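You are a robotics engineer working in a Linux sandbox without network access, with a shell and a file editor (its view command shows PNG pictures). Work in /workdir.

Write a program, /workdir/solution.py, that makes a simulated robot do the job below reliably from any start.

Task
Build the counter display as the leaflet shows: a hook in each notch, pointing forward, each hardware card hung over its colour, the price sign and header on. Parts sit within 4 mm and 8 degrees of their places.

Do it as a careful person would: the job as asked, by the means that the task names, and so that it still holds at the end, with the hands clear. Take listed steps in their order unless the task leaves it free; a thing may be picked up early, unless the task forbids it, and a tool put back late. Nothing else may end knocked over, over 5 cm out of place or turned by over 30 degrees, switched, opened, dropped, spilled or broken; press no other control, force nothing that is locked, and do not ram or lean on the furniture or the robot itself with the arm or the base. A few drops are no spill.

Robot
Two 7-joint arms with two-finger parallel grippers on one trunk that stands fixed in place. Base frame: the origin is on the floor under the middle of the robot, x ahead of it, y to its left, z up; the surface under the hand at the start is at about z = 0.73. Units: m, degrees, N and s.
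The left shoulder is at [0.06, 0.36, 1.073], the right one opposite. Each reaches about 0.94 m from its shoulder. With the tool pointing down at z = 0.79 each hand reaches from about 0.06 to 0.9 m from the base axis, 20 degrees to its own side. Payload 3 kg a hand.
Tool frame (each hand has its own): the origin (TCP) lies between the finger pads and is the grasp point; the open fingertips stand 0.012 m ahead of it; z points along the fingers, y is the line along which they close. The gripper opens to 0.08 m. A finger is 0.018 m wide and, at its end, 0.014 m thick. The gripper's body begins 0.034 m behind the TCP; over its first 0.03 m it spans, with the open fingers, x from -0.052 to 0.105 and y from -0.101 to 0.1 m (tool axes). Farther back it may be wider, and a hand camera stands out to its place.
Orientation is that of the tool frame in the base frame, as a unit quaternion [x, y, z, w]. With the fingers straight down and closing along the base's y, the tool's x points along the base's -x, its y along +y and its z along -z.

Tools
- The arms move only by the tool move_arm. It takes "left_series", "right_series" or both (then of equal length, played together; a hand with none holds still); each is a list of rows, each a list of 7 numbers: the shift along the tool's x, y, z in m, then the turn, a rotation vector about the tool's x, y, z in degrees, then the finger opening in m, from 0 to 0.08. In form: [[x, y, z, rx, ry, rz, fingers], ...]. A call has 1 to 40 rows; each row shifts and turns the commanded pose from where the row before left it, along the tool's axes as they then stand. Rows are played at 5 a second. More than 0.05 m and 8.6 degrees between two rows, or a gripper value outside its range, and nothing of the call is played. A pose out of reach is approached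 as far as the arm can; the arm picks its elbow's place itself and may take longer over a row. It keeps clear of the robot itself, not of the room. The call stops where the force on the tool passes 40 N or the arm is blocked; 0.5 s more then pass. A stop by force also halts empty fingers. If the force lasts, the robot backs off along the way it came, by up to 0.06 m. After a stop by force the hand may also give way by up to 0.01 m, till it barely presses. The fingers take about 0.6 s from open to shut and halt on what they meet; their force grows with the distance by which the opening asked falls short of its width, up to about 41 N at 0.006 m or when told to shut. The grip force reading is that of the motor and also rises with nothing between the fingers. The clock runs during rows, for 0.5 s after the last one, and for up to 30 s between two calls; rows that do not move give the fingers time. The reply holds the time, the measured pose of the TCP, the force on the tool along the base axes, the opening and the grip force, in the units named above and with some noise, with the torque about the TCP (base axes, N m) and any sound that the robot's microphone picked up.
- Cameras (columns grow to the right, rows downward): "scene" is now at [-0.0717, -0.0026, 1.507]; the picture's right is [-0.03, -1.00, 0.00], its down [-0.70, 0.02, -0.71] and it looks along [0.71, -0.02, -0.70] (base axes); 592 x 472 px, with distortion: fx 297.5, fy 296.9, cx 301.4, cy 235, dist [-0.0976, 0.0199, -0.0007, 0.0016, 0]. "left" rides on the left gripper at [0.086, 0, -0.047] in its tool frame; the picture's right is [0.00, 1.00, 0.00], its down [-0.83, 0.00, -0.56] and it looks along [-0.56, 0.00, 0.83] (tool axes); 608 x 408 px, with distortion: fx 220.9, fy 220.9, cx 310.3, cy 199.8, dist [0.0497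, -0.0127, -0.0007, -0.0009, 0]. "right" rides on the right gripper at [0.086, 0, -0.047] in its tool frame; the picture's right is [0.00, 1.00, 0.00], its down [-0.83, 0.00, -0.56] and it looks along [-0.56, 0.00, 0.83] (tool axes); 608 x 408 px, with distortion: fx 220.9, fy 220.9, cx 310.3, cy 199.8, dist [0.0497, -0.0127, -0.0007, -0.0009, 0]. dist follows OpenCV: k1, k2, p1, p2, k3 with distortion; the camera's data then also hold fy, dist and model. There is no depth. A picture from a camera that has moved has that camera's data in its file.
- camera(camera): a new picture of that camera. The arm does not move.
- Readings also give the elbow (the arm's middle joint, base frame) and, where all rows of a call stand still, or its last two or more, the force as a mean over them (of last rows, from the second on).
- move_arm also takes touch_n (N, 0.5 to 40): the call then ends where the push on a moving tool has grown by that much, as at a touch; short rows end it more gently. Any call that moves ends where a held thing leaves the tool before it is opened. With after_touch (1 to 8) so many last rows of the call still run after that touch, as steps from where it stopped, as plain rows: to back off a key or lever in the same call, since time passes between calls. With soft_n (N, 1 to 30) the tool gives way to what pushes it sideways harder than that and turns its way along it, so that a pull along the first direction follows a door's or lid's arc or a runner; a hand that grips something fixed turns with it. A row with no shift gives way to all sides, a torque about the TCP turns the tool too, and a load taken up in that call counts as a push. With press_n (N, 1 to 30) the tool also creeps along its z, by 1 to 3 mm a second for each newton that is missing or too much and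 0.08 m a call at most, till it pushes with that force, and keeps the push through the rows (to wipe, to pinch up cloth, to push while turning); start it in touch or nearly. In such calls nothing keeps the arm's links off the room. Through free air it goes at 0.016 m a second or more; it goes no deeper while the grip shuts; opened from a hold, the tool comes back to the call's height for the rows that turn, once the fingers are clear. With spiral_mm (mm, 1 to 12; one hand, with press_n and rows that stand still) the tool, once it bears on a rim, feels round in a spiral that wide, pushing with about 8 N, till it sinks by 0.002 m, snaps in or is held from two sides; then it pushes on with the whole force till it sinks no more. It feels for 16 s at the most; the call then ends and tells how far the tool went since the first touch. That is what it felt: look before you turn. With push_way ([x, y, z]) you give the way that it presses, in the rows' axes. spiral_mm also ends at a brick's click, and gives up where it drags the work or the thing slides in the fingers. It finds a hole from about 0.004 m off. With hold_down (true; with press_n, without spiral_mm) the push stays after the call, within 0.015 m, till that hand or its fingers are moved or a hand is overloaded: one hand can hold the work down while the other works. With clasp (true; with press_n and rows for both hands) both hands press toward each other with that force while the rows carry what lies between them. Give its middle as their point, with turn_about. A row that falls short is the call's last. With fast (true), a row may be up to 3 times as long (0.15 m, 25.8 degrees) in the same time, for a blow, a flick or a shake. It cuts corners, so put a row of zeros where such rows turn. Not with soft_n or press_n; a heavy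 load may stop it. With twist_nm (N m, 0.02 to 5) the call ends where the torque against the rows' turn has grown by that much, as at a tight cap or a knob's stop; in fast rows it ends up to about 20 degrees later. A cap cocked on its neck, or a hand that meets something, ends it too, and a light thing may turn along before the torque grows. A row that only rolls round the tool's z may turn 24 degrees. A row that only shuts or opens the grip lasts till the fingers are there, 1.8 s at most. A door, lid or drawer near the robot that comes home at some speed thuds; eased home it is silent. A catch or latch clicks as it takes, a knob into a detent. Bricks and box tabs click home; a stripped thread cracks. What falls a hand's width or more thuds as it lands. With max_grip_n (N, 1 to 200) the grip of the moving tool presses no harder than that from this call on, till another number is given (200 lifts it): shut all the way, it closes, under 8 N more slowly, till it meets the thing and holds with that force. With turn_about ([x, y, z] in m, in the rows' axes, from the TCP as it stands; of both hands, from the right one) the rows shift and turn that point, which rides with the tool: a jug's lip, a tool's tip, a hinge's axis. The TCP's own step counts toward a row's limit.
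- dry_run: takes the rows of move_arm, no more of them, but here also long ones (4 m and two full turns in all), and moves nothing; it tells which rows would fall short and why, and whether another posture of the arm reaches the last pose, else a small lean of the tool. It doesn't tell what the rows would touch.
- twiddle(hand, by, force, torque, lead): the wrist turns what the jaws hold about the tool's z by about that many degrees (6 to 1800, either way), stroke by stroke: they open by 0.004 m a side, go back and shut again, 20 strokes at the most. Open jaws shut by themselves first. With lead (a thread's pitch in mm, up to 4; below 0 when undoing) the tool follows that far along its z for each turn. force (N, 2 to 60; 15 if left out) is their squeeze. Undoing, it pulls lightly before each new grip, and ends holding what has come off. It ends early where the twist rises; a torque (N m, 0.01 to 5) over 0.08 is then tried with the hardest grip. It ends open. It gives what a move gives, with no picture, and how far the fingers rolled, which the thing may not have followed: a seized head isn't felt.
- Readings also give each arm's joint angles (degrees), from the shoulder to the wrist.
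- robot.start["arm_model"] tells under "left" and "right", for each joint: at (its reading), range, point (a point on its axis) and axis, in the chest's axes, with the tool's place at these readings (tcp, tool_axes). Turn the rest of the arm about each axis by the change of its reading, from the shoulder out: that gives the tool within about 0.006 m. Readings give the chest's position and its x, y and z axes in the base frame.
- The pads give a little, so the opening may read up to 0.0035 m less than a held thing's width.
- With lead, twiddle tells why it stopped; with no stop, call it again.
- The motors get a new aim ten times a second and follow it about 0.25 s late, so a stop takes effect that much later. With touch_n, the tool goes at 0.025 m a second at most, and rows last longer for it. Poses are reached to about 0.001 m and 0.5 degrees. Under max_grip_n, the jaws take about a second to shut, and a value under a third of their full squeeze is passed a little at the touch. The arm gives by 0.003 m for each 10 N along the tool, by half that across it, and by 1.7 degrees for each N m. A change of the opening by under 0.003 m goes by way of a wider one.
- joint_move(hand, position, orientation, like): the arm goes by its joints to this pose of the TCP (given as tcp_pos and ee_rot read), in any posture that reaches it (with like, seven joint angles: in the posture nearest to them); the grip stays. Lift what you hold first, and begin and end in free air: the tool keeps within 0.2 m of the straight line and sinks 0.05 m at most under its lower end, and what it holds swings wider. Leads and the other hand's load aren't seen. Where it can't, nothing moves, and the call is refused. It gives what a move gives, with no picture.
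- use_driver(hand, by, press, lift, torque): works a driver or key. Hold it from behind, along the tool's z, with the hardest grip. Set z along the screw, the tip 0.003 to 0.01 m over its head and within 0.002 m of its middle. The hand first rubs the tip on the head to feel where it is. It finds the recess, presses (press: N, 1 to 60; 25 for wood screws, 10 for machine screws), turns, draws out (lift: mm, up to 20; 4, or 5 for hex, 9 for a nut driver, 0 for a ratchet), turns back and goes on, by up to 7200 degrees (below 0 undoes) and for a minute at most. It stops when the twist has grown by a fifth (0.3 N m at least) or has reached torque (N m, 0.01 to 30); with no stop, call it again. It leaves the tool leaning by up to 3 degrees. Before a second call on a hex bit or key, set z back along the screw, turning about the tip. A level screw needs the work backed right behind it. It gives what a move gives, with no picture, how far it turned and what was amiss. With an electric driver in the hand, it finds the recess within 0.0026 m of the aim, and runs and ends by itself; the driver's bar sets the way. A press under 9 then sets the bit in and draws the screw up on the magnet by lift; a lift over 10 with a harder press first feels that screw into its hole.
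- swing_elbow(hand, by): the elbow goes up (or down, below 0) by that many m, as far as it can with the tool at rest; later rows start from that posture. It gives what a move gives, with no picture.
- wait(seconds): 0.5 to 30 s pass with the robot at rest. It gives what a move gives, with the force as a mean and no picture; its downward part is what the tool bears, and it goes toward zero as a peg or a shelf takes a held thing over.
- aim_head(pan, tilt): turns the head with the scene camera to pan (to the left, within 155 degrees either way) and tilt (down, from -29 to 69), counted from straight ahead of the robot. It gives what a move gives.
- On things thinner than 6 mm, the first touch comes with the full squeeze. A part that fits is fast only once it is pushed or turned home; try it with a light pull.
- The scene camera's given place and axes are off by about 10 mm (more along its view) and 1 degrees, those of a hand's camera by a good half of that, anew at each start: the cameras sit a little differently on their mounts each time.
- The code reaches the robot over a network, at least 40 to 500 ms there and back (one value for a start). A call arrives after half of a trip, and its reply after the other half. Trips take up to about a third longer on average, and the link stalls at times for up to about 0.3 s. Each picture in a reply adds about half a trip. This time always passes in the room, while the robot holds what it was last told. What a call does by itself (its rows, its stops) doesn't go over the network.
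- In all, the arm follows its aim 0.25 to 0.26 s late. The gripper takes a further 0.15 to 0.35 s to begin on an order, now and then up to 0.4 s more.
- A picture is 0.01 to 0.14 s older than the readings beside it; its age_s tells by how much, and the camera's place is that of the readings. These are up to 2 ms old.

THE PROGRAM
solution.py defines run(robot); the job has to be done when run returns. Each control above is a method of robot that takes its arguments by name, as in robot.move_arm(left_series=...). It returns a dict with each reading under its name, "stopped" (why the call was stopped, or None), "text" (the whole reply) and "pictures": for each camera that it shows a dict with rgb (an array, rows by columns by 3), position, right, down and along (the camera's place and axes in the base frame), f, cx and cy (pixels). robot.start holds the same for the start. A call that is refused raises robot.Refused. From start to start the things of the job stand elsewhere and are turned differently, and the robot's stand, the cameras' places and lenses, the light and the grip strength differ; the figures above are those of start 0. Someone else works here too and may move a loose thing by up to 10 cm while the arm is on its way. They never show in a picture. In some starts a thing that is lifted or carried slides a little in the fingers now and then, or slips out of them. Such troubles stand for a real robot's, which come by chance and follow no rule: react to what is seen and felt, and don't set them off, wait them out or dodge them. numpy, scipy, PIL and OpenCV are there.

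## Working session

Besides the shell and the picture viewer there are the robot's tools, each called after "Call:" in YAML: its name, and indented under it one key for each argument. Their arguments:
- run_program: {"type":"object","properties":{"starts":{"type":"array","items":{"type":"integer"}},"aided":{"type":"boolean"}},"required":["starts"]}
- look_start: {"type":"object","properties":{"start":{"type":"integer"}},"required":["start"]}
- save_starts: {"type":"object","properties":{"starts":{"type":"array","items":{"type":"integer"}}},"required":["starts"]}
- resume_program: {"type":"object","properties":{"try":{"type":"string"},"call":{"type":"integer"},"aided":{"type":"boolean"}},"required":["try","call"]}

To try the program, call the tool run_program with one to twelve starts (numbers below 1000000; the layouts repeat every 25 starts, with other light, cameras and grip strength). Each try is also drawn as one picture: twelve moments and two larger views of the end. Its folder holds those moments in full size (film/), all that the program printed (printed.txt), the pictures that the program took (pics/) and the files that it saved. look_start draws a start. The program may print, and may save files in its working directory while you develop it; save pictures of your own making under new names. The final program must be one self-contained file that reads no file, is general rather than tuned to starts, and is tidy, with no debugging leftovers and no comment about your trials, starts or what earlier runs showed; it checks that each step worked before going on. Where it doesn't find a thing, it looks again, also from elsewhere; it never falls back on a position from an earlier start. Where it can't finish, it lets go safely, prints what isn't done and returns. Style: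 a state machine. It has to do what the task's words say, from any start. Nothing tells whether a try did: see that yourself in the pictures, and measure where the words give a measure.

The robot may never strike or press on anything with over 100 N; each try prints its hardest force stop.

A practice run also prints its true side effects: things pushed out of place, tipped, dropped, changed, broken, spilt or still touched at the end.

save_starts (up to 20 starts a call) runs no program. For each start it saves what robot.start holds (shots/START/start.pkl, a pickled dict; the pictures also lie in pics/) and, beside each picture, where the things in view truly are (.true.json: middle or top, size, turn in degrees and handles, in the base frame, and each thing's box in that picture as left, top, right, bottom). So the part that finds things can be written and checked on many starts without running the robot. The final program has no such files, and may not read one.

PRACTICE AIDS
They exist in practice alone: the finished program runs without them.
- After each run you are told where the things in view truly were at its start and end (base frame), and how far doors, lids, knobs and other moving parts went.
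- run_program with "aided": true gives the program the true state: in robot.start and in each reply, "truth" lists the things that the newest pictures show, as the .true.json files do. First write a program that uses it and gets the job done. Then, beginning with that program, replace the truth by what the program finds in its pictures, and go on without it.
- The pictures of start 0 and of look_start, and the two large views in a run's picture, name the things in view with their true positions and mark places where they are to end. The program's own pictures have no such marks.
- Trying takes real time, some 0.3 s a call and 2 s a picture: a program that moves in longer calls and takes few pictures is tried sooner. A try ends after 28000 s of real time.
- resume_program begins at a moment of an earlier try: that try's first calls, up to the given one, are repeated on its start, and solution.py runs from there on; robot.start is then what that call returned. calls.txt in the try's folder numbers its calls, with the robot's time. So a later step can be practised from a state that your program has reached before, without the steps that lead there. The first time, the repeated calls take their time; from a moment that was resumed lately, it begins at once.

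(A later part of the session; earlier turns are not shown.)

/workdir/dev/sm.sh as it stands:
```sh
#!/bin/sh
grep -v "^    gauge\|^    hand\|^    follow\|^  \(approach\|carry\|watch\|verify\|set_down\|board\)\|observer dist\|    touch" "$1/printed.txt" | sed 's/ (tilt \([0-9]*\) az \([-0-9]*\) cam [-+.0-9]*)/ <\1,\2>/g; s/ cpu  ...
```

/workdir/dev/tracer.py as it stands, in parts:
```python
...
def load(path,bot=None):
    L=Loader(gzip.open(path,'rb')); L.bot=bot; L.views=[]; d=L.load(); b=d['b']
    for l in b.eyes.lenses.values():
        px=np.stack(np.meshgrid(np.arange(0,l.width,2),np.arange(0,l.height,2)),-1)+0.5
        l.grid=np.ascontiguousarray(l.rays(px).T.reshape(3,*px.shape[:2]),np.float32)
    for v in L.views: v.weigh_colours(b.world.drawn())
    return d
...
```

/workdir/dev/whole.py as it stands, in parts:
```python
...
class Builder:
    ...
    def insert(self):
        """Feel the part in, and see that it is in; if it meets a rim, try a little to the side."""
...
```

```bash
cd /workdir && sh dev/sm.sh runs/012_start55 200 | tail -n 120
```

```text
  survey #0 t=0
    search price sign 14 views none lost 
    search hook 14 views trust 1.2 g/a 1.7 a 2519 e 0.65/1425 d 0.7 [-196  236    0] err [-0.1 -0.2  3.2] (yaw -113.0 tilt 90)
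  search #57 t=123
  survey #57 t=123
    search price sign 14 views trust 1.5 g/a 2.0 a 4217 e 0.71/918 d 0.7 [-101 -300   22] err [-2.1  0.4  2.2] (yaw -90.0 tilt 0)
LEG right post: red card[  98 -190   33] w31 right <42,80> -> [-120. -150.    7.] <0,-175> real 404
LEG right post: post[100 240  95] w12 left <60,-0> -> right post <60,-0> real 522
LEG left post: post[100 320  95] w18 left <45,-0> -> left post <45,-0> real 706
LEG price sign: price sign[-101 -300   22] w4 right <15,100> -> price sign <15,90> real 863
LEG crossbar: crossbar[-60   0  21] w14 right <15,87> -> crossbar <15,90> real 1011
LEG hook over green: hook[ 68 435  12] w21 left <0,161> -> [-45. 150.  12.] <0,-175> real 1176
LEG hook over green: hook[-47 150  14] w21 right <15,2> -> hook over green <15,93> real 1280
LEG hook over blue: hook[-95 380  12] w16 left <30,-9> -> hook over blue <29,-0> real 1451
  RE-ROUTE hook over blue: hook[-93 378  65] w16 left <30,-8> -> [-150.  300.   12.] <31,-91> real 1506
LEG hook over blue: hook[-150  301   12] w21 right <30,-0> -> hook over blue <30,91> real 1555
  RE-ROUTE hook over blue: hook[-150  302   63] w21 right <30,-2> -> [-150.  100.   12.] <33,-0> real 1612
LEG hook over blue: hook[-150  100   12] w21 right <30,1> -> hook over blue <30,91> real 1654
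LEG hook over yellow: hook[-196  237   -2] w21 left <60,-8> -> hook over yellow <30,-91> real 1802
LEG hook over yellow: hook[-200  238   -3] w21 left <60,-4> -> hook over yellow <30,-91> real 1826
LEG hook over red: hook[162 314  19] w3~ left <16,52> -> [ -0. 375.  12.] <45,-90> real 1974
grip: the hook is not in the fingers as it should be: they stand at 0.0 mm
  recover #457 t=718
LEG hook over red: hook[162 313  20] w21~~ left <43,-55> -> [ 15. 300.  12.] <40,-0> real 2044
LEG hook over red: hook[ 16 300  12] w21 left <15,-0> -> hook over red <15,-91> real 2132
LEG red card: red card[-119 -151    8] w46 right <15,90> -> red card <77,1> real 2274
LEG yellow card: yellow card[-184 -213    4] w46 right <27,48> -> yellow card <75,0> real 2458
lift: the yellow card is caught on something
  recover #572 t=880
LEG yellow card: yellow card[-184 -213    5] w46 right <25,52> -> yellow card <75,0> real 2541
the yellow card sits badly and is taken again
LEG yellow card: header[-100  118   34] w6 left <0,-30> -> [-15. 325.  33.] <0,-175> real 2721
NO ERRAND for yellow card
  survey #657 t=997
NO ERRAND for yellow card
  survey #689 t=1045
LEG blue card: blue card[ -16 -159    7] w44 right <15,0> -> [-105. -150.    7.] <15,60> real 3093
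LEG blue card: blue card[-105 -151    8] w31 right <0,-104> -> blue card <95,-0> real 3201
the blue card sits badly and is taken again
LEG blue card: yellow card[ 47  33 131] w46 right <91,4> -> [-105.    0.    7.] <0,-175> real 3398
NO ERRAND for blue card
  survey #806 t=1227
NO ERRAND for blue card
  survey #840 t=1283
LEG green card: green card[ 184 -343    2] w44~ right <21,-12> -> [-105. -175.    7.] <45,-60> real 3661
LEG green card: green card[-106 -176    8] w46 right <15,30> -> green card <80,0> real 3718
  RE-ROUTE green card: green card[-106 -175   59] w46 right <15,32> -> [-105. -150.    7.] <15,-30> real 3744
LEG green card: green card[-106 -149    8] w31 left <15,-30> -> green card <80,0> real 3763
the green card sits badly and is taken again
LEG green card: blue card[ 53 -34 132] w46 right <77,-0> -> [-90. 150.   7.] <15,-0> real 3864
NO ERRAND for green card
  survey #980 t=1504
NO ERRAND for red card
  survey #1013 t=1556
LEG price sign: price sign[24 -1 32] w70 left <58,1> -> price sign <60,-0> real 4042
NO ERRAND for red card
  survey #1077 t=1649
LEG green card: green card[  49 -102  131] w46 right <16,-1> -> green card <21,1> real 4147
  inspect #1148 t=1769
NO ERRAND for green card
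  survey #1157 t=1793
  finish #1190 t=1845
Not done: red card, yellow card, blue card, green card, header
end t=1845 real 4287 cpu 198 mem 376 calls 1190 pics 394 troubles 2
```

```bash
cd /workdir && awk '/^LEG red card: red card\[-119/{f=1} f' runs/012_start55/printed.txt | cut -c1-220 | head -n 110
```

```text
LEG red card: red card[-119 -151    8] w46 right (tilt 15 az 90 cam -0.3) -> red card (tilt 77 az 1 cam +1.0) real 2274 cpu 112
  approach #518 t=801
    follow #523 red card 1v trust 3.1 g/a 3.6 a 8911 e 0.78/513 d 0.3 moved 0.7 0.1 err [-0.9  1.6  2.2] (yaw -179.0 tilt 90)
    follow #525 red card 2v trust 3.1 g/a 3.6 a 21805 e 0.79/1002 d 0.2 moved 0.2 0.0 err [-0.7  1.5  2.2] (yaw -179.0 tilt 90)
    hand #533 1v trust 2.7 g/a 3.2 a 16613 e 0.82/422 d 0.3 slid [ 0.1  0.8 -0.1 -0.5  0.6  0.4] err [-0.5  1.   1.5] (yaw -180.0 tilt 90)
  carry #533 t=826
    hand #537 1v trust 1.4 g/a 3.1 a 15848 e 0.52/419 d 0.4 slid [ 0.3 -0.9  0.  -0.2 -1.8 -0.9] err [-1.4 -0.1 -0.7] (yaw -89.0 tilt 4)
  watch #537 t=833
    observer dist 228 elev 20 az 71 along-y 0.90
    hand #540 2v trust 1.9 g/a 2.8 a 20048 e 0.59/782 d 0.4 slid [ 4.1  0.5 -1.6  0.6 -0.6 -0.4] err [-1.9 -0.7  2.5] (yaw -89.0 tilt 4)
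    gauge 2v seat [ 2.8  0.9 -0.4  0.1 -3.9 -1.1] part-seat [-66.3   0.3  14.5   2.    3.7   2.2] d 0.3 err [-1.5 -0.4  1.1] (yaw -89.0 tilt 4)
    hand #546 2v trust 2.4 g/a 3.0 a 18405 e 0.67/733 d 0.4 slid [-0.1  0.1  0.3 -0.3  0.   0.4] err [-1.5 -0.1  0.7] (yaw -92.0 tilt 6)
    gauge 2v seat [ 2.7  0.6 -0.   0.1 -4.  -1.7] part-seat [-46.7  -0.1   8.7   0.3  -0.3   0. ] d 0.3 err [-1.6 -0.1  0.9] (yaw -92.0 tilt 6)
    hand #552 2v trust 2.5 g/a 3.0 a 16364 e 0.70/693 d 0.4 slid [ 0.1 -0.4  0.2  0.   0.1 -0.1] err [-1.3  0.4  1.3] (yaw -92.0 tilt 6)
    gauge 2v seat [ 2.3  0.9 -0.2  0.5 -3.7 -0.2] part-seat [ 0.7 -0.4  0.2 -0.5 -0.3 -1.4] d 0.4 err [-1.3  0.5  1.4] (yaw -92.0 tilt 6)
  verify #554 t=857
    follow #556 red card 2v trust 2.4 g/a 2.9 a 9314 e 0.67/867 d 0.3 moved 1.9 2.0 err [-0.7  0.5  1.7] (yaw -92.0 tilt 1)
    gauge 2v seat [ 1.8  1.3 -0.2  1.1 -3.2  0.5] part-seat [-1.2 -0.8  0.2 -1.5  1.7 -1.3] d 0.3 err [-0.6  0.5  1.4] (yaw -92.0 tilt 1)
LEG yellow card: yellow card[-184 -213    4] w46 right (tilt 27 az 48 cam -0.2) -> yellow card (tilt 75 az 0 cam +1.0) real 2458 cpu 116
  approach #556 t=857
    follow #561 yellow card 1v trust 3.4 g/a 3.9 a 14435 e 0.83/541 d 0.3 moved 0.4 0.3 err [-0.7  1.2  2.2] (yaw 13.0 tilt 90)
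    follow #563 yellow card 2v trust 3.3 g/a 3.9 a 38317 e 0.80/1056 d 0.2 moved 0.2 0.2 err [-0.8  1.1  2. ] (yaw 13.0 tilt 90)
    touch #570 short [ -0.1   1.1 -45. ] F [-3.5 -0.7  8.7] [-10.  16.  -1.]
    touch #571 short [1.8 0.7 6. ] F [-0.3 -2.1  3.8] [-7. 11.  0.]
lift: the yellow card is caught on something
  recover #572 t=880
    follow #581 yellow card 3v trust 1.1 g/a 3.2 a 10646 e 0.45/1487 d 0.7 moved 4.0 2.0 err [1.2 1.6 4.1] (yaw 13.0 tilt 90)
LEG yellow card: yellow card[-184 -213    5] w46 right (tilt 25 az 52 cam -0.3) -> yellow card (tilt 75 az 0 cam +1.0) real 2541 cpu 117
  approach #581 t=894
    follow #583 yellow card 1v trust 3.4 g/a 3.9 a 14300 e 0.83/541 d 0.3 moved 2.3 0.9 err [-0.2  0.7  2.4] (yaw 13.0 tilt 90)
    follow #585 yellow card 2v trust 3.4 g/a 3.9 a 38015 e 0.85/1054 d 0.2 moved 0.1 0.0 err [-0.2  0.6  2.5] (yaw 13.0 tilt 90)
    hand #593 1v trust 1.9 g/a 2.4 a 33437 e 0.86/462 d 0.3 slid [-0.9 -0.4  0.  -0.6 -0.3 -0.2] err [-0.6  0.6  1.5] (yaw 13.0 tilt 90)
  carry #593 t=910
    hand #598 1v trust 1.6 g/a 3.0 a 33114 e 0.55/458 d 0.4 slid [ 1.   0.1 -0.3 -0.1 -1.5 -0.2] err [-1.4  0.9  0.4] (yaw 90.0 tilt 1)
  watch #598 t=916
    observer dist 218 elev 51 az 86 along-y 0.63
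    hand #601 2v trust 2.1 g/a 3.1 a 34774 e 0.62/860 d 0.3 slid [ 1.4 -0.3 -0.7 -0.5 -0.1  0.4] err [-1.7  1.   1.9] (yaw 90.0 tilt 1)
    gauge 2v seat [-1.5 -0.6  2.   0.3  0.   0.4] part-seat [-64.8   0.1  11.3  -0.4   1.4  -0.5] d 0.3 err [-1.6  1.1  1.9] (yaw 90.0 tilt 1)
    hand #607 2v trust 2.5 g/a 3.2 a 34786 e 0.69/853 d 0.3 slid [ 0.2  0.  -0.1  0.2  0.4 -0.1] err [-2.3  0.8  2.1] (yaw 91.0 tilt 2)
    gauge 2v seat [-1.1 -0.5  2.1  0.5  0.3  0.4] part-seat [-47.8  -0.4   9.2  -0.1  -0.5   0.6] d 0.3 err [-2.2  0.8  2. ] (yaw 91.0 tilt 2)
    touch #611 short [-29.9  -0.6   3. ] F [ 0.5  0.1 -0.8] [-2. -1. -3.]
    hand #618 2v trust 0.6 g/a 1.6 a 35182 e 0.38/848 d 0.4 slid [ 0.  -0.1 -0.2 -0.2 -0.4  0.3] err [1.8 0.8 2.4] (yaw 90.0 tilt 6)
    gauge 2v seat [ 0.7 -0.9  1.4 -0.1 -1.   1. ] part-seat [-48.7   0.5  11.1   1.2   2.6  -1.1] d 0.3 err [1.5 0.8 2.1] (yaw 90.0 tilt 6)
    hand #624 2v trust 1.1 g/a 3.0 a 28159 e 0.46/756 d 0.4 slid [-2.1  0.3 -0.7 -0.3  2.4  1.3] err [-1.1 -0.5  0.3] (yaw 91.0 tilt 9)
    gauge 2v seat [-1.6 -0.2  2.3  0.2  0.9  0.2] part-seat [-0.4 -0.9 -0.9  0.9 -5.1 -0.2] d 0.4 err [-1.3 -0.1 -0.1] (yaw 91.0 tilt 9)
  verify #626 t=952
    follow #628 yellow card 2v trust 2.7 g/a 3.3 a 14636 e 0.71/881 d 0.3 moved 7.3 4.1 err [-2.1  0.3  1.8] (yaw 93.0 tilt 1)
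    gauge 2v seat [-0.2 -0.7  1.4  0.3 -2.6  0.6] part-seat [-7.7  0.2 -2.7 -0.4  1.2  2.5] d 0.2 err [-2.   0.4  1.8] (yaw 93.0 tilt 1)
    gauge 3v seat [ 0.2 -0.6  1.1  0.7 -3.   0.9] part-seat [-8.1  0.1 -2.3 -0.9  1.7  2. ] d 0.2 err [-2.1  0.4  1.8] (yaw 93.0 tilt 1)
the yellow card sits badly and is taken again
LEG yellow card: header[-100  118   34] w6 left (tilt 0 az -30 cam -0.0) -> [-15. 325.  33.] (tilt 0 az -175 cam +0.0) real 2721 cpu 122
  approach #633 t=960
    follow #638 header 1v trust 3.5 g/a 4.4 a 4274 e 0.94/591 d 0.8 moved 2.3 0.2 err [ 0.4 -1.6  1. ] (yaw -91.0 tilt 0)
    follow #640 header 2v trust 3.6 g/a 4.5 a 11159 e 0.94/1107 d 0.7 moved 0.2 0.1 err [ 0.4 -1.4  1.2] (yaw -91.0 tilt 0)
    hand #648 1v trust 3.2 g/a 4.2 a 8760 e 0.90/328 d 1.2 slid [ 0.1  0.  -0.3  0.  -0.1  0.1] err [ 0.6 -1.1  1.9] (yaw -91.0 tilt 0)
  carry #648 t=982
    hand #652 1v trust 2.7 g/a 3.9 a 8824 e 0.83/331 d 1.2 slid [ 0.3  0.6  0.3  0.1  0.1 -0.1] err [1.  1.2 0.7] (yaw 30.0 tilt 0)
  set_down #652 t=988
    touch #654 short [-0.3 -0.2 15. ] F [-1.2  0.5  1.5] [ 16. -23.   3.]
  verify #656 t=997
    follow #657 header 1v trust 3.2 g/a 4.4 a 4458 e 0.88/597 d 0.9 moved 0.5 0.1 err [-0.7  0.7  0.9] (yaw 30.0 tilt 0)
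NO ERRAND for yellow card
  survey #657 t=997
    follow #689 price sign 14v trust 1.9 g/a 3.5 a 4398 e 0.67/786 d 1.1 moved 1.7 1.8 err [-1.1  0.4  0.8] (yaw -90.0 tilt 0)
    follow #689 green card 14v trust 1.1 g/a 1.6 a 6568 e 0.53/1471 d 0.7 moved 1.9 1.0 err [-1.1 -0.9  0.2] (yaw -14.0 tilt 90)
    follow #689 hook 14v trust 0.9 g/a 3.2 a 4243 e 0.50/1325 d 0.5 moved 1.1 2.6 err [0.7 0.2 2.3] (yaw -90.0 tilt 5)
    follow #689 hook 14v trust 1.1 g/a 3.5 a 6312 e 0.55/1528 d 0.5 moved 2.0 3.9 err [0.2 0.6 2.2] (yaw -90.0 tilt 4)
  board [724.6 -29.9 740.9] crossbar[ 85   0 179]; header[-16 324  33]; post[ 84 151 112]; post[  85 -150  113]; price sign[22 -1 37]; red card[ 56 102 132]; yellow card[ 47  33 131]; blue card[ -17 -159    8]; green car
NO ERRAND for yellow card
  survey #689 t=1045
    follow #721 green card 14v trust 1.0 g/a 1.5 a 5716 e 0.56/1234 d 0.7 moved 0.8 0.4 err [-0.5 -0.6 -0.3] (yaw -14.0 tilt 90)
    follow #721 hook 14v trust 1.2 g/a 3.7 a 4431 e 0.56/1216 d 0.5 moved 2.2 4.0 err [-0.3  2.1  2.1] (yaw -90.0 tilt 5)
  board [724.6 -29.9 740.9] crossbar[ 85   0 179]; header[-16 324  33]; post[ 84 151 112]; post[  85 -150  113]; price sign[22 -1 38]; red card[ 56 102 133]; yellow card[ 47  33 131]; blue card[ -16 -159    7]; green car
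LEG blue card: blue card[ -16 -159    7] w44 right (tilt 15 az 0 cam -0.3) -> [-105. -150.    7.] (tilt 15 az 60 cam -0.3) real 3093 cpu 136
  approach #721 t=1096
    follow #724 blue card 1v trust 2.3 g/a 3.7 a 6903 e 0.66/575 d 0.3 moved 1.4 0.2 err [-0.7  1.3  1.9] (yaw 0.0 tilt 90)
    follow #726 blue card 2v trust 2.4 g/a 3.7 a 16003 e 0.66/1134 d 0.2 moved 0.2 0.1 err [-0.6  1.3  2.1] (yaw 0.0 tilt 90)
    hand #732 1v trust 2.4 g/a 2.9 a 9868 e 0.81/447 d 0.4 slid [-0.4  1.4  0.2 -0.5 -0.5 -0.3] err [0.6 0.9 1.7] (yaw 0.0 tilt 90)
  carry #732 t=1116
    hand #734 1v trust 2.4 g/a 2.9 a 10028 e 0.84/440 d 0.4 slid [-0.6  0.   0.3 -0.  -0.3 -0.3] err [-1.   2.2  2. ] (yaw 60.0 tilt 90)
  set_down #734 t=1119
    touch #736 short [-0.2 -0.  16. ] F [0.6 0.7 0. ] [ 0.  1. -1.]
  verify #738 t=1128
    follow #739 blue card 1v trust 2.8 g/a 4.1 a 6921 e 0.73/578 d 0.3 moved 0.8 0.4 err [-0.9  1.5  2. ] (yaw 60.0 tilt 90)
LEG blue card: blue card[-105 -151    8] w31 right (tilt 0 az -104 cam +0.0) -> blue card (tilt 95 az -0 cam +1.0) real 3201 cpu 137
  approach #739 t=1128
    follow #742 blue card 1v trust 3.5 g/a 4.1 a 9186 e 0.85/555 d 0.2 moved 0.6 0.2 err [-0.7  1.3  2.6] (yaw 60.0 tilt 90)
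    follow #744 blue card 2v trust 3.5 g/a 4.0 a 22166 e 0.84/1093 d 0.2 moved 0.2 0.1 err [-0.6  1.2  2.4] (yaw 60.0 tilt 90)
    hand #752 1v trust 2.6 g/a 3.1 a 17080 e 0.79/437 d 0.3 slid [-0.3 -0.5  0.4 -0.2 -0.6  0.1] err [-1.3  1.2  1.5] (yaw 60.0 tilt 90)
  carry #752 t=1145
    hand #755 1v trust 2.3 g/a 2.8 a 17795 e 0.73/446 d 0.4 slid [ 3.1 -0.3 -0.1 -0.5 -2.7 -0.1] err [-0.9  0.6  0.8] (yaw 90.0 tilt 6)
  watch #755 t=1152
    observer dist 212 elev 54 az 108 along-y 0.58
    hand #758 2v trust 2.4 g/a 3.0 a 18039 e 0.66/838 d 0.3 slid [-0.2  0.6  2.1  0.5  2.4  0.4] err [-0.4  1.   1.2] (yaw 90.0 tilt 6)
    gauge 2v seat [ 1.6 -0.9  0.2 -0.2 -3.5  0.6] part-seat [-63.9   3.5  11.4   2.   -1.2  -1.1] d 0.3 err [-0.3  1.   1.3] (yaw 90.0 tilt 6)
    hand #764 2v trust 2.4 g/a 2.9 a 18174 e 0.71/833 d 0.3 slid [ 0.2  0.3  0.1  0.   0.1 -0.1] err [-0.   0.8  1.6] (yaw 90.0 tilt 4)
    gauge 2v seat [ 1.8 -1.3  0.3 -0.3 -3.8  0.8] part-seat [-47.   -0.4   9.9   0.    0.2  -0.3] d 0.3 err [-0.1  0.7  1.6] (yaw 90.0 tilt 4)
    hand #770 2v trust 2.0 g/a 2.5 a 17221 e 0.75/758 d 0.3 slid [-0.3 -0.1  0.  -0.3  0.2 -0.2] err [-0.1  0.7  1. ] (yaw 90.0 tilt 5)
    gauge 2v seat [-0.2 -0.3  1.2  0.3 -1.9 -0.4] part-seat [ 1.5 -2.   2.3 -0.9 -2.5  0.5] d 0.3 err [-0.2  0.6  1. ] (yaw 90.0 tilt 5)
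  verify #772 t=1176
    follow #774 blue card 2v trust 2.3 g/a 2.8 a 10482 e 0.76/927 d 0.4 moved 3.9 1.8 err [-0.7  0.   1.5] (yaw 90.0 tilt 2)
    gauge 2v seat [ 0.4 -0.9  0.7  0.1 -3.6  0.2] part-seat [-2.7 -0.  -2.5 -1.5  2.6 -0.5] d 0.3 err [-0.6  0.   1.4] (yaw 90.0 tilt 2)
    gauge 3v seat [ 0.9 -0.6  0.6  0.6 -3.6  0.3] part-seat [-3.3 -0.4 -2.4 -2.   2.5 -0.7] d 0.2 err [-0.6  0.   1.4] (yaw 90.0 tilt 2)
the blue card sits badly and is taken again
LEG blue card: yellow card[ 47  33 131] w46 right (tilt 91 az 4 cam -1.0) -> [-105.    0.    7.] (tilt 0 az -175 cam -0.0) real 3398 cpu 142
  approach #778 t=1184
    follow #783 yellow card 1v trust 0.7 g/a 1.2 a 9730 e 0.58/535 d 0.6 moved 3.3 2.2 err [-0.   0.6  0.4] (yaw 93.0 tilt 2)
    follow #785 yellow card 2v trust 0.9 g/a 1.4 a 11842 e 0.71/913 d 0.3 moved 2.2 0.4 err [-0.9  0.5  1.3] (yaw 93.0 tilt 2)
    follow #788 yellow card 3v trust 0.1 g/a 0.6 a 25821 e 0.64/1432 d 0.3 moved 0.8 0.6 err [-1.4  0.8  0.8] (yaw 93.0 tilt 2)
    hand #796 1v trust -0.9 g/a -0.4 a 20280 e 0.65/454 d 0.4 slid [ 1.7  0.6 -0.8 -0.2  0.7 -0.2] err [-2.5  0.6 -0.2] (yaw 93.0 tilt 1)
```

```bash
cd /workdir && ls runs/012_start52 | grep -v "^case\|^state" ; cat > dev/tt.py <<'EOF'
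"""python tt.py RUN word... : the truth of matching things over time (only changes)"""
import sys,glob,gzip,pickle,os
sys.path.insert(0,'/workdir/dev')
import numpy as np
import whole
class L(pickle.Unpickler):
    def persistent_load(s,p): return None
run=sys.argv[1]; words=sys.argv[2:]
last={}
for f in sorted(glob.glob('/workdir/runs/%s/state*.pk'%run),key=lambda f:(os.path.basename(f)[5:9],os.path.getmtime(f))):
    if not any(k in f for k in ('choose','verify','release','insert','finish','inspect')): continue
    t=L(gzip.open(f,'rb')).load()['truth'] or []
    for x in t:
        if any(w in x['name'] for w in words):
            c=np.round(np.array(x['centre'])*1000,1)
            if abs(c[0]-790)>50 or c[2]<770: continue
            key=(tuple(c),x['yaw'],x['tilt'])
            if last.get(x['name'])!=key: print(os.path.basename(f)[5:-3].ljust(14),x['name'].ljust(22),c,x['yaw'],x['tilt'])
            last[x['name']]=key
EOF
cd dev && python tt.py 012_start52 post crossbar header | head -70
```

```text
calls.txt
film
film.png
img
moves.txt
pics
printed.txt
solution.py
whole_used.py
0057_choose    display post           [825. 110. 835.] -90.0 0
0057_choose    display post           [825. 190. 835.] -90.0 0
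0075_release   display post           [825. 110. 835.] -90.0 0
0075_release   display post           [825. 190. 835.] -90.0 0
0077_verify    display post           [825. 110. 835.] -90.0 0
0077_verify    display post           [825. 190. 835.] -90.0 0
0078_choose    display post           [825. 110. 835.] -90.0 0
0078_choose    display post           [825. 190. 835.] -90.0 0
0121_insert    display post           [ 810. -280.  906.] -90.0 2
0121_insert    display post           [825. 190. 835.] -90.0 0
0132_insert    display post           [ 810. -281.  906.] -90.0 2
0132_insert    display post           [825. 190. 835.] -90.0 0
0143_insert    display post           [ 813. -281.  905.] -91.0 3
0143_insert    display post           [825. 190. 835.] -90.0 0
0154_insert    display post           [ 807. -280.  906.] -91.0 1
0154_insert    display post           [825. 190. 835.] -90.0 0
0165_insert    display post           [ 810. -278.  906.] -91.0 2
0165_insert    display post           [825. 190. 835.] -90.0 0
0165_insert    display post           [ 810. -277.  906.] -91.0 2
0178_insert    display post           [ 810. -281.  896.] -90.0 1
0178_insert    display post           [825. 190. 835.] -90.0 0
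0178_insert    display post           [ 810. -281.  896.] -90.0 1
0181_release   display post           [ 810. -280.  851.] -90.0 0
0181_release   display post           [825. 190. 835.] -90.0 0
0183_verify    display post           [ 810. -280.  851.] -90.0 0
0183_verify    display post           [825. 190. 835.] -90.0 0
0185_choose    display post           [ 810. -280.  851.] -91.0 0
0185_choose    display post           [825. 190. 835.] -90.0 0
0214_insert    display post           [ 810. -280.  851.] -91.0 0
0214_insert    display post           [809.  19. 893.] -91.0 0
0217_release   display post           [ 810. -280.  851.] -91.0 0
0217_release   display post           [810.  20. 852.] -90.0 0
0219_verify    display post           [ 810. -280.  851.] -91.0 0
0219_verify    display post           [810.  20. 852.] -90.0 0
0221_choose    display post           [ 810. -280.  851.] -91.0 0
0221_choose    display post           [810.  20. 851.] -90.0 0
0252_insert    display post           [ 810. -280.  851.] -91.0 0
0252_insert    display post           [810.  20. 851.] -90.0 0
0263_insert    display post           [ 810. -280.  851.] -91.0 0
0263_insert    display post           [810.  20. 851.] -90.0 0
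0274_insert    display post           [ 810. -280.  851.] -91.0 0
0274_insert    display post           [810.  20. 851.] -90.0 0
0285_insert    display post           [ 810. -280.  851.] -91.0 0
0285_insert    display post           [810.  20. 851.] -90.0 0
0296_insert    display post           [ 810. -280.  851.] -91.0 0
0296_insert    display post           [810.  20. 851.] -90.0 0
0307_insert    display post           [ 810. -280.  851.] -91.0 0
0307_insert    display post           [810.  20. 851.] -90.0 0
0310_release   display post           [ 810. -280.  851.] -91.0 0
0310_release   display post           [810.  20. 851.] -90.0 0
0312_verify    display post           [ 810. -280.  851.] -91.0 0
0312_verify    display post           [810.  20. 851.] -90.0 0
0314_choose    display post           [ 810. -280.  851.] -91.0 0
0314_choose    display post           [810.  20. 851.] -90.0 0
0345_insert    display post           [ 810. -280.  851.] -91.0 0
0345_insert    display post           [810.  20. 851.] -90.0 0
0345_insert    display crossbar       [ 809. -130.  963.] 90.0 0
0348_release   display post           [ 810. -280.  851.] -90.0 0
0348_release   display post           [810.  20. 852.] -90.0 0
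0348_release   display crossbar       [ 809. -130.  918.] 90.0 0
0350_verify    display post           [ 810. -280.  851.] -90.0 0
0350_verify    display post           [810.  20. 852.] -90.0 0
0352_choose    display post           [ 810. -280.  851.] -90.0 0
0352_choose    display post           [810.  20. 851.] -90.0 0
0352_choose    display crossbar       [ 810. -130.  918.] 90.0 0
0382_insert    display post           [ 810. -280.  851.] -90.0 0
0382_insert    display post           [810.  20. 851.] -90.0 0
0385_release   display post           [ 810. -280.  852.] -90.0 0
0385_release   display post           [810.  20. 851.] -90.0 0
0387_verify    display post           [ 810. -280.  852.] -90.0 0
```

```bash
cd /workdir && cat > dev/tt.py <<'EOF'
"""python tt.py RUN word... : the truth of matching things over time (only changes), relative to the board"""
import sys,glob,gzip,pickle,os
sys.path.insert(0,'/workdir/dev')
import numpy as np
import whole
class L(pickle.Unpickler):
    def persistent_load(s,p): return None
run=sys.argv[1]; words=sys.argv[2:]
n=int(run.split('start')[1])%25
last={}; y0=None
for f in sorted(glob.glob('/workdir/runs/%s/state*.pk'%run),key=lambda f:(os.path.basename(f)[5:9],os.path.getmtime(f))):
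    if not any(k in f for k in ('choose','verify','release','insert','finish','inspect')): continue
    d=L(gzip.open(f,'rb')).load(); t=d['truth'] or []
    if y0 is None: y0=min((-30,-80,-130),key=lambda y:abs(y-1000*d['b'].world.board[1,3]))
    out=[]
    for x in t:
        if any(w in x['name'] for w in words):
            c=np.round(np.array(x['centre'])*1000-(725,y0,740)).astype(int)
            if abs(c[0]-55)>40 or c[2]<30 or abs(c[1])>160: continue
            k=(x['name'],round(c[1]/34)); key=(tuple(c),x['tilt'])
            if last.get(k)!=key: out.append('%s %s y%.0f t%s'%(x['name'].split()[-1 if 'card' not in x['name'] else 0],c,x['yaw'],x['tilt']))
            last[k]=key
    if out: print(os.path.basename(f)[5:-3].ljust(13),' | '.join(out))
EOF
cd dev && python tt.py 012_start52 post crossbar header | tail -n 32; echo;  python tt.py 012_start73 post crossbar header | tail -n 22
```

```text
0121_insert   post [  85 -150  166] y-90 t2
0132_insert   post [  85 -151  166] y-90 t2
0143_insert   post [  88 -151  165] y-91 t3
0154_insert   post [  82 -150  166] y-91 t1
0165_insert   post [  85 -148  166] y-91 t2 | post [  85 -147  166] y-91 t2
0178_insert   post [  85 -151  156] y-90 t1
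0181_release  post [  85 -150  111] y-90 t0
0214_insert   post [ 84 149 153] y-91 t0
0217_release  post [ 85 150 112] y-90 t0
0221_choose   post [ 85 150 111] y-90 t0
0345_insert   crossbar [ 84   0 223] y90 t0
0348_release  post [ 85 150 112] y-90 t0 | crossbar [ 84   0 178] y90 t0
0352_choose   post [ 85 150 111] y-90 t0 | crossbar [ 85   0 178] y90 t0
0385_release  post [  85 -150  112] y-90 t0
0389_choose   post [  85 -150  111] y-90 t0
0646_choose   post [  85 -150  112] y-90 t0 | post [ 84 150 112] y-90 t1 | crossbar [ 83   0 178] y90 t1
0679_release  post [  84 -150  112] y-90 t0
0683_choose   crossbar [ 83   0 178] y90 t2
0764_choose   post [  84 -150  112] y-90 t1
0926_insert   sign [ 82   1 245] y89 t1
0929_release  post [ 85 150 111] y-90 t0 | crossbar [ 84   0 178] y90 t1 | sign [ 84   0 219] y90 t1
0933_choose   post [ 84 150 112] y-90 t1 | crossbar [ 83   0 178] y90 t3 | sign [ 81   0 219] y90 t3

0143_insert   post [  82 -150  153] y-92 t0
0154_insert   post [  85 -146  153] y-92 t0
0165_insert   post [  84 -151  153] y-92 t0
0168_release  post [  85 -150  112] y-91 t0
0172_choose   post [  85 -150  111] y-91 t0
0249_insert   post [ 84 150 153] y-90 t0
0252_release  post [ 85 150 111] y-89 t0
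0335_insert   crossbar [ 85  -1 223] y-90 t0
0338_release  crossbar [ 85  -1 178] y-90 t0
0430_release  post [  84 -150  112] y-90 t0 | post [ 84 150 112] y-90 t0 | crossbar [ 84  -1 178] y-90 t0
0434_choose   post [  85 -150  111] y-90 t0 | post [ 85 150 111] y-90 t0
0496_insert   crossbar [ 85  -1 178] y-90 t0
0499_release  post [  85 -150  112] y-90 t0 | post [ 86 150 112] y-90 t1 | crossbar [ 86  -1 178] y-90 t0 | post [  86 -150  112] y-90 t0
0501_verify   post [  85 -150  112] y-90 t0 | post [  86 -150  112] y-90 t0
0503_choose   post [  85 -150  111] y-90 t0 | post [ 85 150 111] y-90 t0 | crossbar [ 85  -1 178] y-90 t0
0671_release  crossbar [ 85  -1 179] y-90 t4
0675_choose   crossbar [ 85  -1 178] y-90 t0
0715_choose   post [  84 -150  112] y-90 t1 | post [ 84 150 112] y-90 t1 | crossbar [ 83  -1 179] y-90 t4
0865_insert   sign [ 83  -1 244] y-90 t1
0868_release  post [  85 -151  111] y-90 t0 | post [ 84 149 112] y-90 t1 | crossbar [ 84  -1 178] y-90 t1 | sign [ 84  -1 219] y-89 t0 | sign [ 84  -2 219] y-89 t0
0870_verify   sign [ 84  -1 219] y-89 t0 | sign [ 84  -2 219] y-89 t0
0872_choose   post [  84 -150  111] y-90 t0 | post [ 84 150 112] y-90 t1 | crossbar [ 84  -1 178] y-90 t2 | sign [ 83  -1 219] y-90 t2
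```

```bash
cd /workdir && sh dev/sm.sh runs/012_start43 160 | sed 's/ real [0-9]*$//' ; echo ======; sh dev/sm.sh runs/012_start66 160 | sed 's/ real [0-9]*$//'
```

```text
  survey #0 t=0
    search post 14 views trust 1.1 g/a 3.0 a 11792 e 0.54/2635 d 0.5 [ 99 240  96] err [0.5 0.3 2.5] (yaw -90.0 tilt 0)
    search post 14 views trust 1.0 g/a 3.7 a 11152 e 0.52/1860 d 0.5 [ 99 320  95] err [0.6 0.1 2.2] (yaw -90.0 tilt 0)
    search price sign 14 views trust 0.6 g/a 1.1 a 3813 e 0.62/901 d 0.7 [-101 -300   21] err [0.4 0.4 1.9] (yaw -90.0 tilt 0)
    search yellow card 14 views none lost 
    search hook 14 views trust 0.9 g/a 3.5 a 1710 e 0.51/1027 d 0.6 [209 329  -2] err [-0.4  0.1  2.2] (yaw 96.0 tilt 90)
    search hook 14 views trust 0.8 g/a 3.0 a 1970 e 0.50/1056 d 0.6 [ 93 403  12] err [-0.5  0.4  2. ] (yaw 47.0 tilt 0)
    search price sign 20 views trust 0.3 g/a 0.8 a 6841 e 0.64/1044 d 0.4 [-100 -300   21] err [1.  0.3 0.9] (yaw -90.0 tilt 0)
    search hook 20 views trust 0.7 g/a 2.5 a 4899 e 0.48/1686 d 0.4 [209 329  -2] err [-0.7 -0.   0.9] (yaw 96.0 tilt 90)
    search hook 20 views trust 1.0 g/a 4.2 a 8284 e 0.53/1435 d 0.4 [ 93 403  12] err [-0.5  0.1  0.6] (yaw 47.0 tilt 0)
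  search #79 t=176
  survey #79 t=176
    search yellow card 14 views trust 1.7 g/a 2.9 a 1503 e 0.55/1122 d 1.9 [ 175 -401    6] err [-0.3 -0.5  2.5] (yaw 180.0 tilt 90)
LEG right post: post[ 99 320  96] w18 left <45,-0> -> left post <45,-0>
insert: the post does not go into its place
  recover #262 t=404
  RE-ROUTE right post: post[ 84 149 195] w18 left <45,-1> -> [ 15. 250.  95.] <45,-1>
LEG right post: hook[210 329  -2] w24~~ left <35,-24> -> [-60. 225.   8.] <35,-60>
    search hook 3 views trust 0.3 g/a 4.0 a 3959 e 0.42/1171 d 0.3 [-67 216   8] err [-1.  -0.5  1. ] (yaw 88.0 tilt 90)
LEG right post: post[ 17 247  95] w18 right <45,88> -> right post <45,0>
insert: the post does not go into its place
  recover #469 t=676
  RE-ROUTE right post: post[  84 -148  196] w18 right <47,-3> -> [-150. -200.   95.] <47,-3>
LEG right post: post[-148 -200   95] w18 right <45,88> -> right post <45,90>
LEG left post: post[ 99 240  96] w18 left <45,-1> -> left post <45,-0>
LEG price sign: price sign[-100 -300   21] w4 right <0,-15> -> price sign <0,123>
LEG crossbar: crossbar[-66 -63  20] w14 right <1,3> -> crossbar <0,-90>
LEG hook over green: hook[-198  255   -2] w21 right <60,-0> -> hook over green <30,89>
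the hook sits badly and is taken again
LEG hook over green: hook[ 56 -96 180] w21 right <29,89> -> hook over green <15,90>
LEG hook over green: hook[ 55 -99 182] w21 right <27,93> -> hook over green <15,90>
LEG hook over blue: hook[-24 346  12] w16 left <0,-55> -> [-150.  300.   12.] <0,179>
LEG hook over blue: hook[-150  301   12] w21 right <15,-0> -> hook over blue <15,89>
LEG hook over yellow: hook[ 93 403  12] w16 left <0,141> -> [-135.  300.   12.] <0,179>
   ! call 816 joint_move stopped (left hand): the held thing left the tool; the commanded pose is now the measured one []
carry: the hook has slipped out of the left hand
  recover #816 t=1187
  search #817 t=1190
    search hook 3 views trust 0.8 g/a 3.9 a 2095 e 0.51/796 d 0.5 [-56 354  12] err [ 0.6 -0.3  0.9] (yaw 100.0 tilt 0)
    search hook 5 views trust 0.9 g/a 4.1 a 5009 e 0.51/1411 d 0.4 [-56 353  12] err [ 0.3 -0.6  0.8] (yaw 100.0 tilt 0)
LEG hook over yellow: hook[-56 353  12] w16 left <30,-171> -> hook over yellow <30,0>
  RE-ROUTE hook over yellow: hook[-56 356  63] w16 left <30,-171> -> [-150.  300.   12.] <30,-88>
LEG hook over yellow: hook[-149  299   12] w21 right <16,-4> -> hook over yellow <15,89>
  RE-ROUTE hook over yellow: hook[ 57  31 224] w21 right <14,89> -> [-120. -200.   12.] <3,135>
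LEG hook over yellow: hook[-120 -201   12] w21 right <15,120> -> hook over yellow <15,89>
LEG hook over red: hook[-66 217   8] w21 left <15,-168> -> [-150.  150.   12.] <75,-0>
LEG hook over red: hook[-148  149   11] w21 left <30,-1> -> hook over red <30,-89>
  RE-ROUTE hook over red: hook[-149  148   61] w21 left <30,-1> -> [-120.  325.   12.] <30,-92>
LEG hook over red: hook[-120  325   12] w21 right <30,91> -> hook over red <30,89>
LEG red card: red card[  15 -404    8] w46 right <15,29> -> red card <75,-1>
LEG yellow card: header[-124   32   33] w6 left <0,67> -> [-15. 325.  33.] <0,179>
NO ERRAND for yellow card
  survey #1072 t=1589
NO ERRAND for yellow card
  survey #1104 t=1644
LEG blue card: blue card[-197 -114   -1] w46 right <11,-139> -> blue card <77,-1>
LEG green card: green card[  38 -254    7] w31 right <0,123> -> green card <91,-0>
  inspect #1220 t=1822
  finish #1232 t=1842
Not done: yellow card, header
end t=1847 real 4336 cpu 217 mem 435 calls 1233 pics 352 troubles 3
======
  survey #0 t=0
    search post 14 views trust 1.2 g/a 3.2 a 11214 e 0.55/2430 d 0.5 [100 241  96] err [ 0.6 -0.5  1.6] (yaw -90.0 tilt 0)
    search hook 14 views trust 0.6 g/a 3.9 a 1883 e 0.47/949 d 0.6 [ 78 274  12] err [ 0.3 -0.4  0.2] (yaw 85.0 tilt 0)
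    search hook 20 views trust 1.0 g/a 4.5 a 3502 e 0.53/1123 d 0.5 [ 78 274  12] err [ 0.4  0.3 -0.1] (yaw 85.0 tilt 0)
LEG right post: green card[ 159 -177    7] w31~~ right <27,51> -> [ -60. -225.    7.] <25,90>
grip: the green card is not in the fingers as it should be: they stand at 0.0 mm
  recover #76 t=168
LEG right post: red card[179 -97  16] w46~ right <27,-17> -> [ -90. -225.    7.] <45,-0>
LEG right post: red card[178 -93   6] w46~ right <17,-9> -> [-15. 225.   7.] <30,-0>
LEG right post: green card[ 153 -166    8] w44~ right <25,-44> -> [ -90. -200.    7.] <25,-90>
   ! call 121 joint_move stopped (right hand): the held thing left the tool; the commanded pose is now the measured one []
carry: the right arm was stopped on its way: stopped (right hand): the held thing left the tool; the commanded pose is now the measured one
  recover #121 t=241
recover: the green card has slipped out of the right hand
  recover #122 t=243
  search #123 t=246
LEG right post: post[ 99 241  96] w12 right <60,0> -> right post <60,-0>
insert: the post does not go into its place
  recover #281 t=425
  RE-ROUTE right post: post[  84 -151  194] w12 right <60,-1> -> [  30. -300.   12.] <30,92>
LEG right post: post[  32 -300   10] w18 right <30,89> -> right post <60,90>
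LEG left post: post[100 321  96] w18 left <45,-1> -> left post <45,-0>
LEG price sign: price sign[-100 -301   21] w4 right <15,90> -> price sign <15,91>
LEG crossbar: crossbar[-61   0  21] w24 right <30,93> -> crossbar <30,90>
LEG hook over green: hook[-96 251  12] w21 right <0,-150> -> hook over green <0,-174>
LEG hook over blue: hook[-118  348   12] w16 left <0,101> -> [-120.  275.   12.] <0,-160>
LEG hook over blue: hook[-120  275   12] w21 right <15,-30> -> hook over blue <15,91>
    search hook 3 views trust 1.1 g/a 2.2 a 67 e 0.71/59 d 8.6 [ 84  96 177] err [ 30.  195.7   0.1] (yaw -90.0 tilt 2)
LEG hook over blue: hook[ -5 422  12] w16 left <0,-174> -> [-120.  275.   12.] <0,-160>
LEG hook over blue: hook[-119  276   12] w21 right <15,-30> -> hook over blue <15,91>
LEG hook over yellow: hook[ 78 274  12] w16 left <0,94> -> [-135.  250.   12.] <0,-160>
LEG hook over yellow: hook[-134  251   12] w21 right <30,-29> -> hook over yellow <30,90>
NO ERRAND for hook over red
  survey #677 t=1003
    search hook 16 views trust 1.3 g/a 2.9 a 2568 e 0.57/1159 d 0.5 [-58 330  12] err [-0.8  0.4  0.1] (yaw 169.0 tilt 0)
LEG hook over red: hook[-58 330  12] w21 left <30,170> -> hook over red <30,-90>
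LEG red card: red card[-16 228   7] w46 left <15,0> -> red card <75,0>
LEG yellow card: yellow card[ 129 -399    8] w44 right <15,-18> -> [-75. 250.   7.] <15,30>
    search yellow card 1 views none lost 
  search #795 t=1189
    search yellow card 3 views trust 1.9 g/a 2.4 a 9596 e 0.79/1368 d 0.5 [ 129 -398    8] err [ 0.4 -1.5  0.8] (yaw 162.0 tilt 90)
LEG yellow card: yellow card[ 129 -398    8] w44 right <30,-18> -> [-75. 250.   7.] <30,30>
   ! call 815 joint_move stopped (right hand): the held thing left the tool; the commanded pose is now the measured one ['heard: thud']
carry: the yellow card has slipped out of the right hand
  recover #815 t=1218
  search #816 t=1221
    search yellow card 3 views trust 2.3 g/a 2.8 a 6857 e 0.81/1221 d 0.5 [-112  295    7] err [ 0.8 -0.7  0.6] (yaw -157.0 tilt 90)
LEG yellow card: yellow card[-112  295    7] w46 left <15,-67> -> yellow card <76,-0>
LEG blue card: blue card[ -84 -396    7] w46 right <15,-180> -> blue card <76,-2>
LEG green card: green card[ -49 -191    8] w46 right <0,91> -> green card <92,-1>
LEG header: header[-125    0   34] w6 left <45,-90> -> header <45,-90>
  inspect #986 t=1474
  finish #996 t=1497
The display is built.
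end t=1502 real 3938 cpu 151 mem 399 calls 997 pics 289 troubles 5
```

```bash
cd /workdir && for s in 52 73 54 32; do echo == $s; sh dev/sm.sh runs/012_start$s 140 | sed 's/ real [0-9]*$//' | grep -v "^LEG" ; grep -c "^LEG" runs/012_start$s/printed.txt; done; for s in 52 73 54 32 66 43 55; do echo $s $(ls runs/012_start$s/state*_align.pk | wc -l) aligns $(ls runs/012_start$s/state*_release.pk | wc -l) releases; done
```

```text
== 52
  survey #0 t=0
  RE-ROUTE hook over yellow: hook[ 26 294  62] w16 left <30,-57> -> [-105.  325.   12.] <31,-61>
  RE-ROUTE green card: green card[   2 -319   61] w46 right <10,13> -> [-105. -400.    7.] <15,-2>
  RE-ROUTE green card: green card[-105 -401   58] w46 right <15,-2> -> [-105. -400.    7.] <15,-2>
the green card sits badly and is taken again
NO ERRAND for green card
  survey #786 t=1257
lift: the header has slipped out of the left hand
  recover #868 t=1396
   ! call 869 move_arm stopped in row 1 (left hand): the held thing left the tool; the commanded pose is now the measured o []
  search #869 t=1396
    search header 3 views trust 2.2 g/a 3.7 a 20605 e 0.71/2677 d 0.5 [-152  254   33] err [-0.4  0.1  0.6] (yaw -91.0 tilt 0)
  RE-ROUTE header: header[-149  280   65] w6 right <15,87> -> [-150.   25.   33.] <4,-65>
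  inspect #933 t=1500
  finish #946 t=1521
The display is built.
end t=1526 real 4007 cpu 138 mem 376 calls 947 pics 283 troubles 1
24
== 73
  survey #0 t=0
    search post 14 views trust 1.0 g/a 3.1 a 11481 e 0.52/2563 d 0.5 [100 241  95] err [0.9 0.  0.7] (yaw -90.0 tilt 0)
    search hook 14 views trust 1.1 g/a 3.4 a 1792 e 0.54/933 d 0.6 [107 378  12] err [-0.1 -0.3  0.5] (yaw 86.0 tilt 0)
lift: the post has slipped out of the left hand
  recover #186 t=300
   ! call 187 move_arm stopped in row 3 (left hand): the held thing left the tool; the commanded pose is now the measured o []
  search #187 t=301
    search post 3 views trust 0.7 g/a 3.7 a 8138 e 0.48/1457 d 0.6 [196 317  16] err [-0.7 -0.1  1. ] (yaw -92.0 tilt 102)
    search post 5 views trust 1.1 g/a 2.9 a 17039 e 0.53/2712 d 0.4 [196 317  15] err [-0.4 -0.3  0.9] (yaw -92.0 tilt 102)
  RE-ROUTE hook over blue: hook[-42 208  62] w21 right <2,66> -> [-120.  250.   12.] <2,96>
  RE-ROUTE hook over yellow: hook[-76 399  61] w16 left <30,49> -> [-90. 250.  12.] <30,-60>
  RE-ROUTE hook over red: hook[108 378  65] w21 left <30,86> -> [ 15. 275.  12.] <33,-1>
  RE-ROUTE hook over red: hook[ 49 104 193] w21 left <10,-90> -> [-75. 225.  12.] <2,-152>
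  RE-ROUTE hook over red: hook[-72 227  53] w21 left <2,-151> -> [-150.   25.   12.] <38,1>
lift: the header has slipped out of the right hand
  recover #829 t=1246
   ! call 830 move_arm stopped in row 1 (right hand): the held thing left the tool; the commanded pose is now the measured  []
  search #830 t=1246
  inspect #872 t=1302
  finish #884 t=1322
The display is built.
end t=1328 real 3776 cpu 135 mem 376 calls 885 pics 261 troubles 2
23
== 54
  survey #0 t=0
approach: the post is not where it was
  recover #148 t=280
  RE-ROUTE hook over blue: hook[-83 294  60] w16 left <30,143> -> [-120.  225.   12.] <28,-120>
  RE-ROUTE blue card: blue card[  86 -448   56] w46 right <15,91> -> [-90. 225.  17.] <19,29>
  inspect #780 t=1209
  finish #794 t=1231
The display is built.
end t=1236 real 3613 cpu 129 mem 376 calls 795 pics 251 troubles 1
19
== 32
  survey #0 t=0
    search post 14 views trust 1.1 g/a 3.8 a 10645 e 0.54/2192 d 0.6 [100 321  96] err [ 0.7 -0.2  1.3] (yaw -90.0 tilt 0)
    search hook 14 views trust 1.1 g/a 4.1 a 2043 e 0.55/972 d 0.6 [215 326   2] err [-0.2  0.2  0.3] (yaw 40.0 tilt 0)
insert: the post does not go into its place
  recover #206 t=314
  RE-ROUTE right post: post[  84 -149  196] w12 left <60,-2> -> [-150.   50.   95.] <60,-3>
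  inspect #896 t=1365
  finish #910 t=1398
The display is built.
end t=1403 real 3834 cpu 120 mem 376 calls 911 pics 255 troubles 1
17
52 25 aligns 22 releases
73 21 aligns 21 releases
54 20 aligns 18 releases
32 36 aligns 17 releases
66 30 aligns 18 releases
43 40 aligns 21 releases
55 15 aligns 25 releases
```

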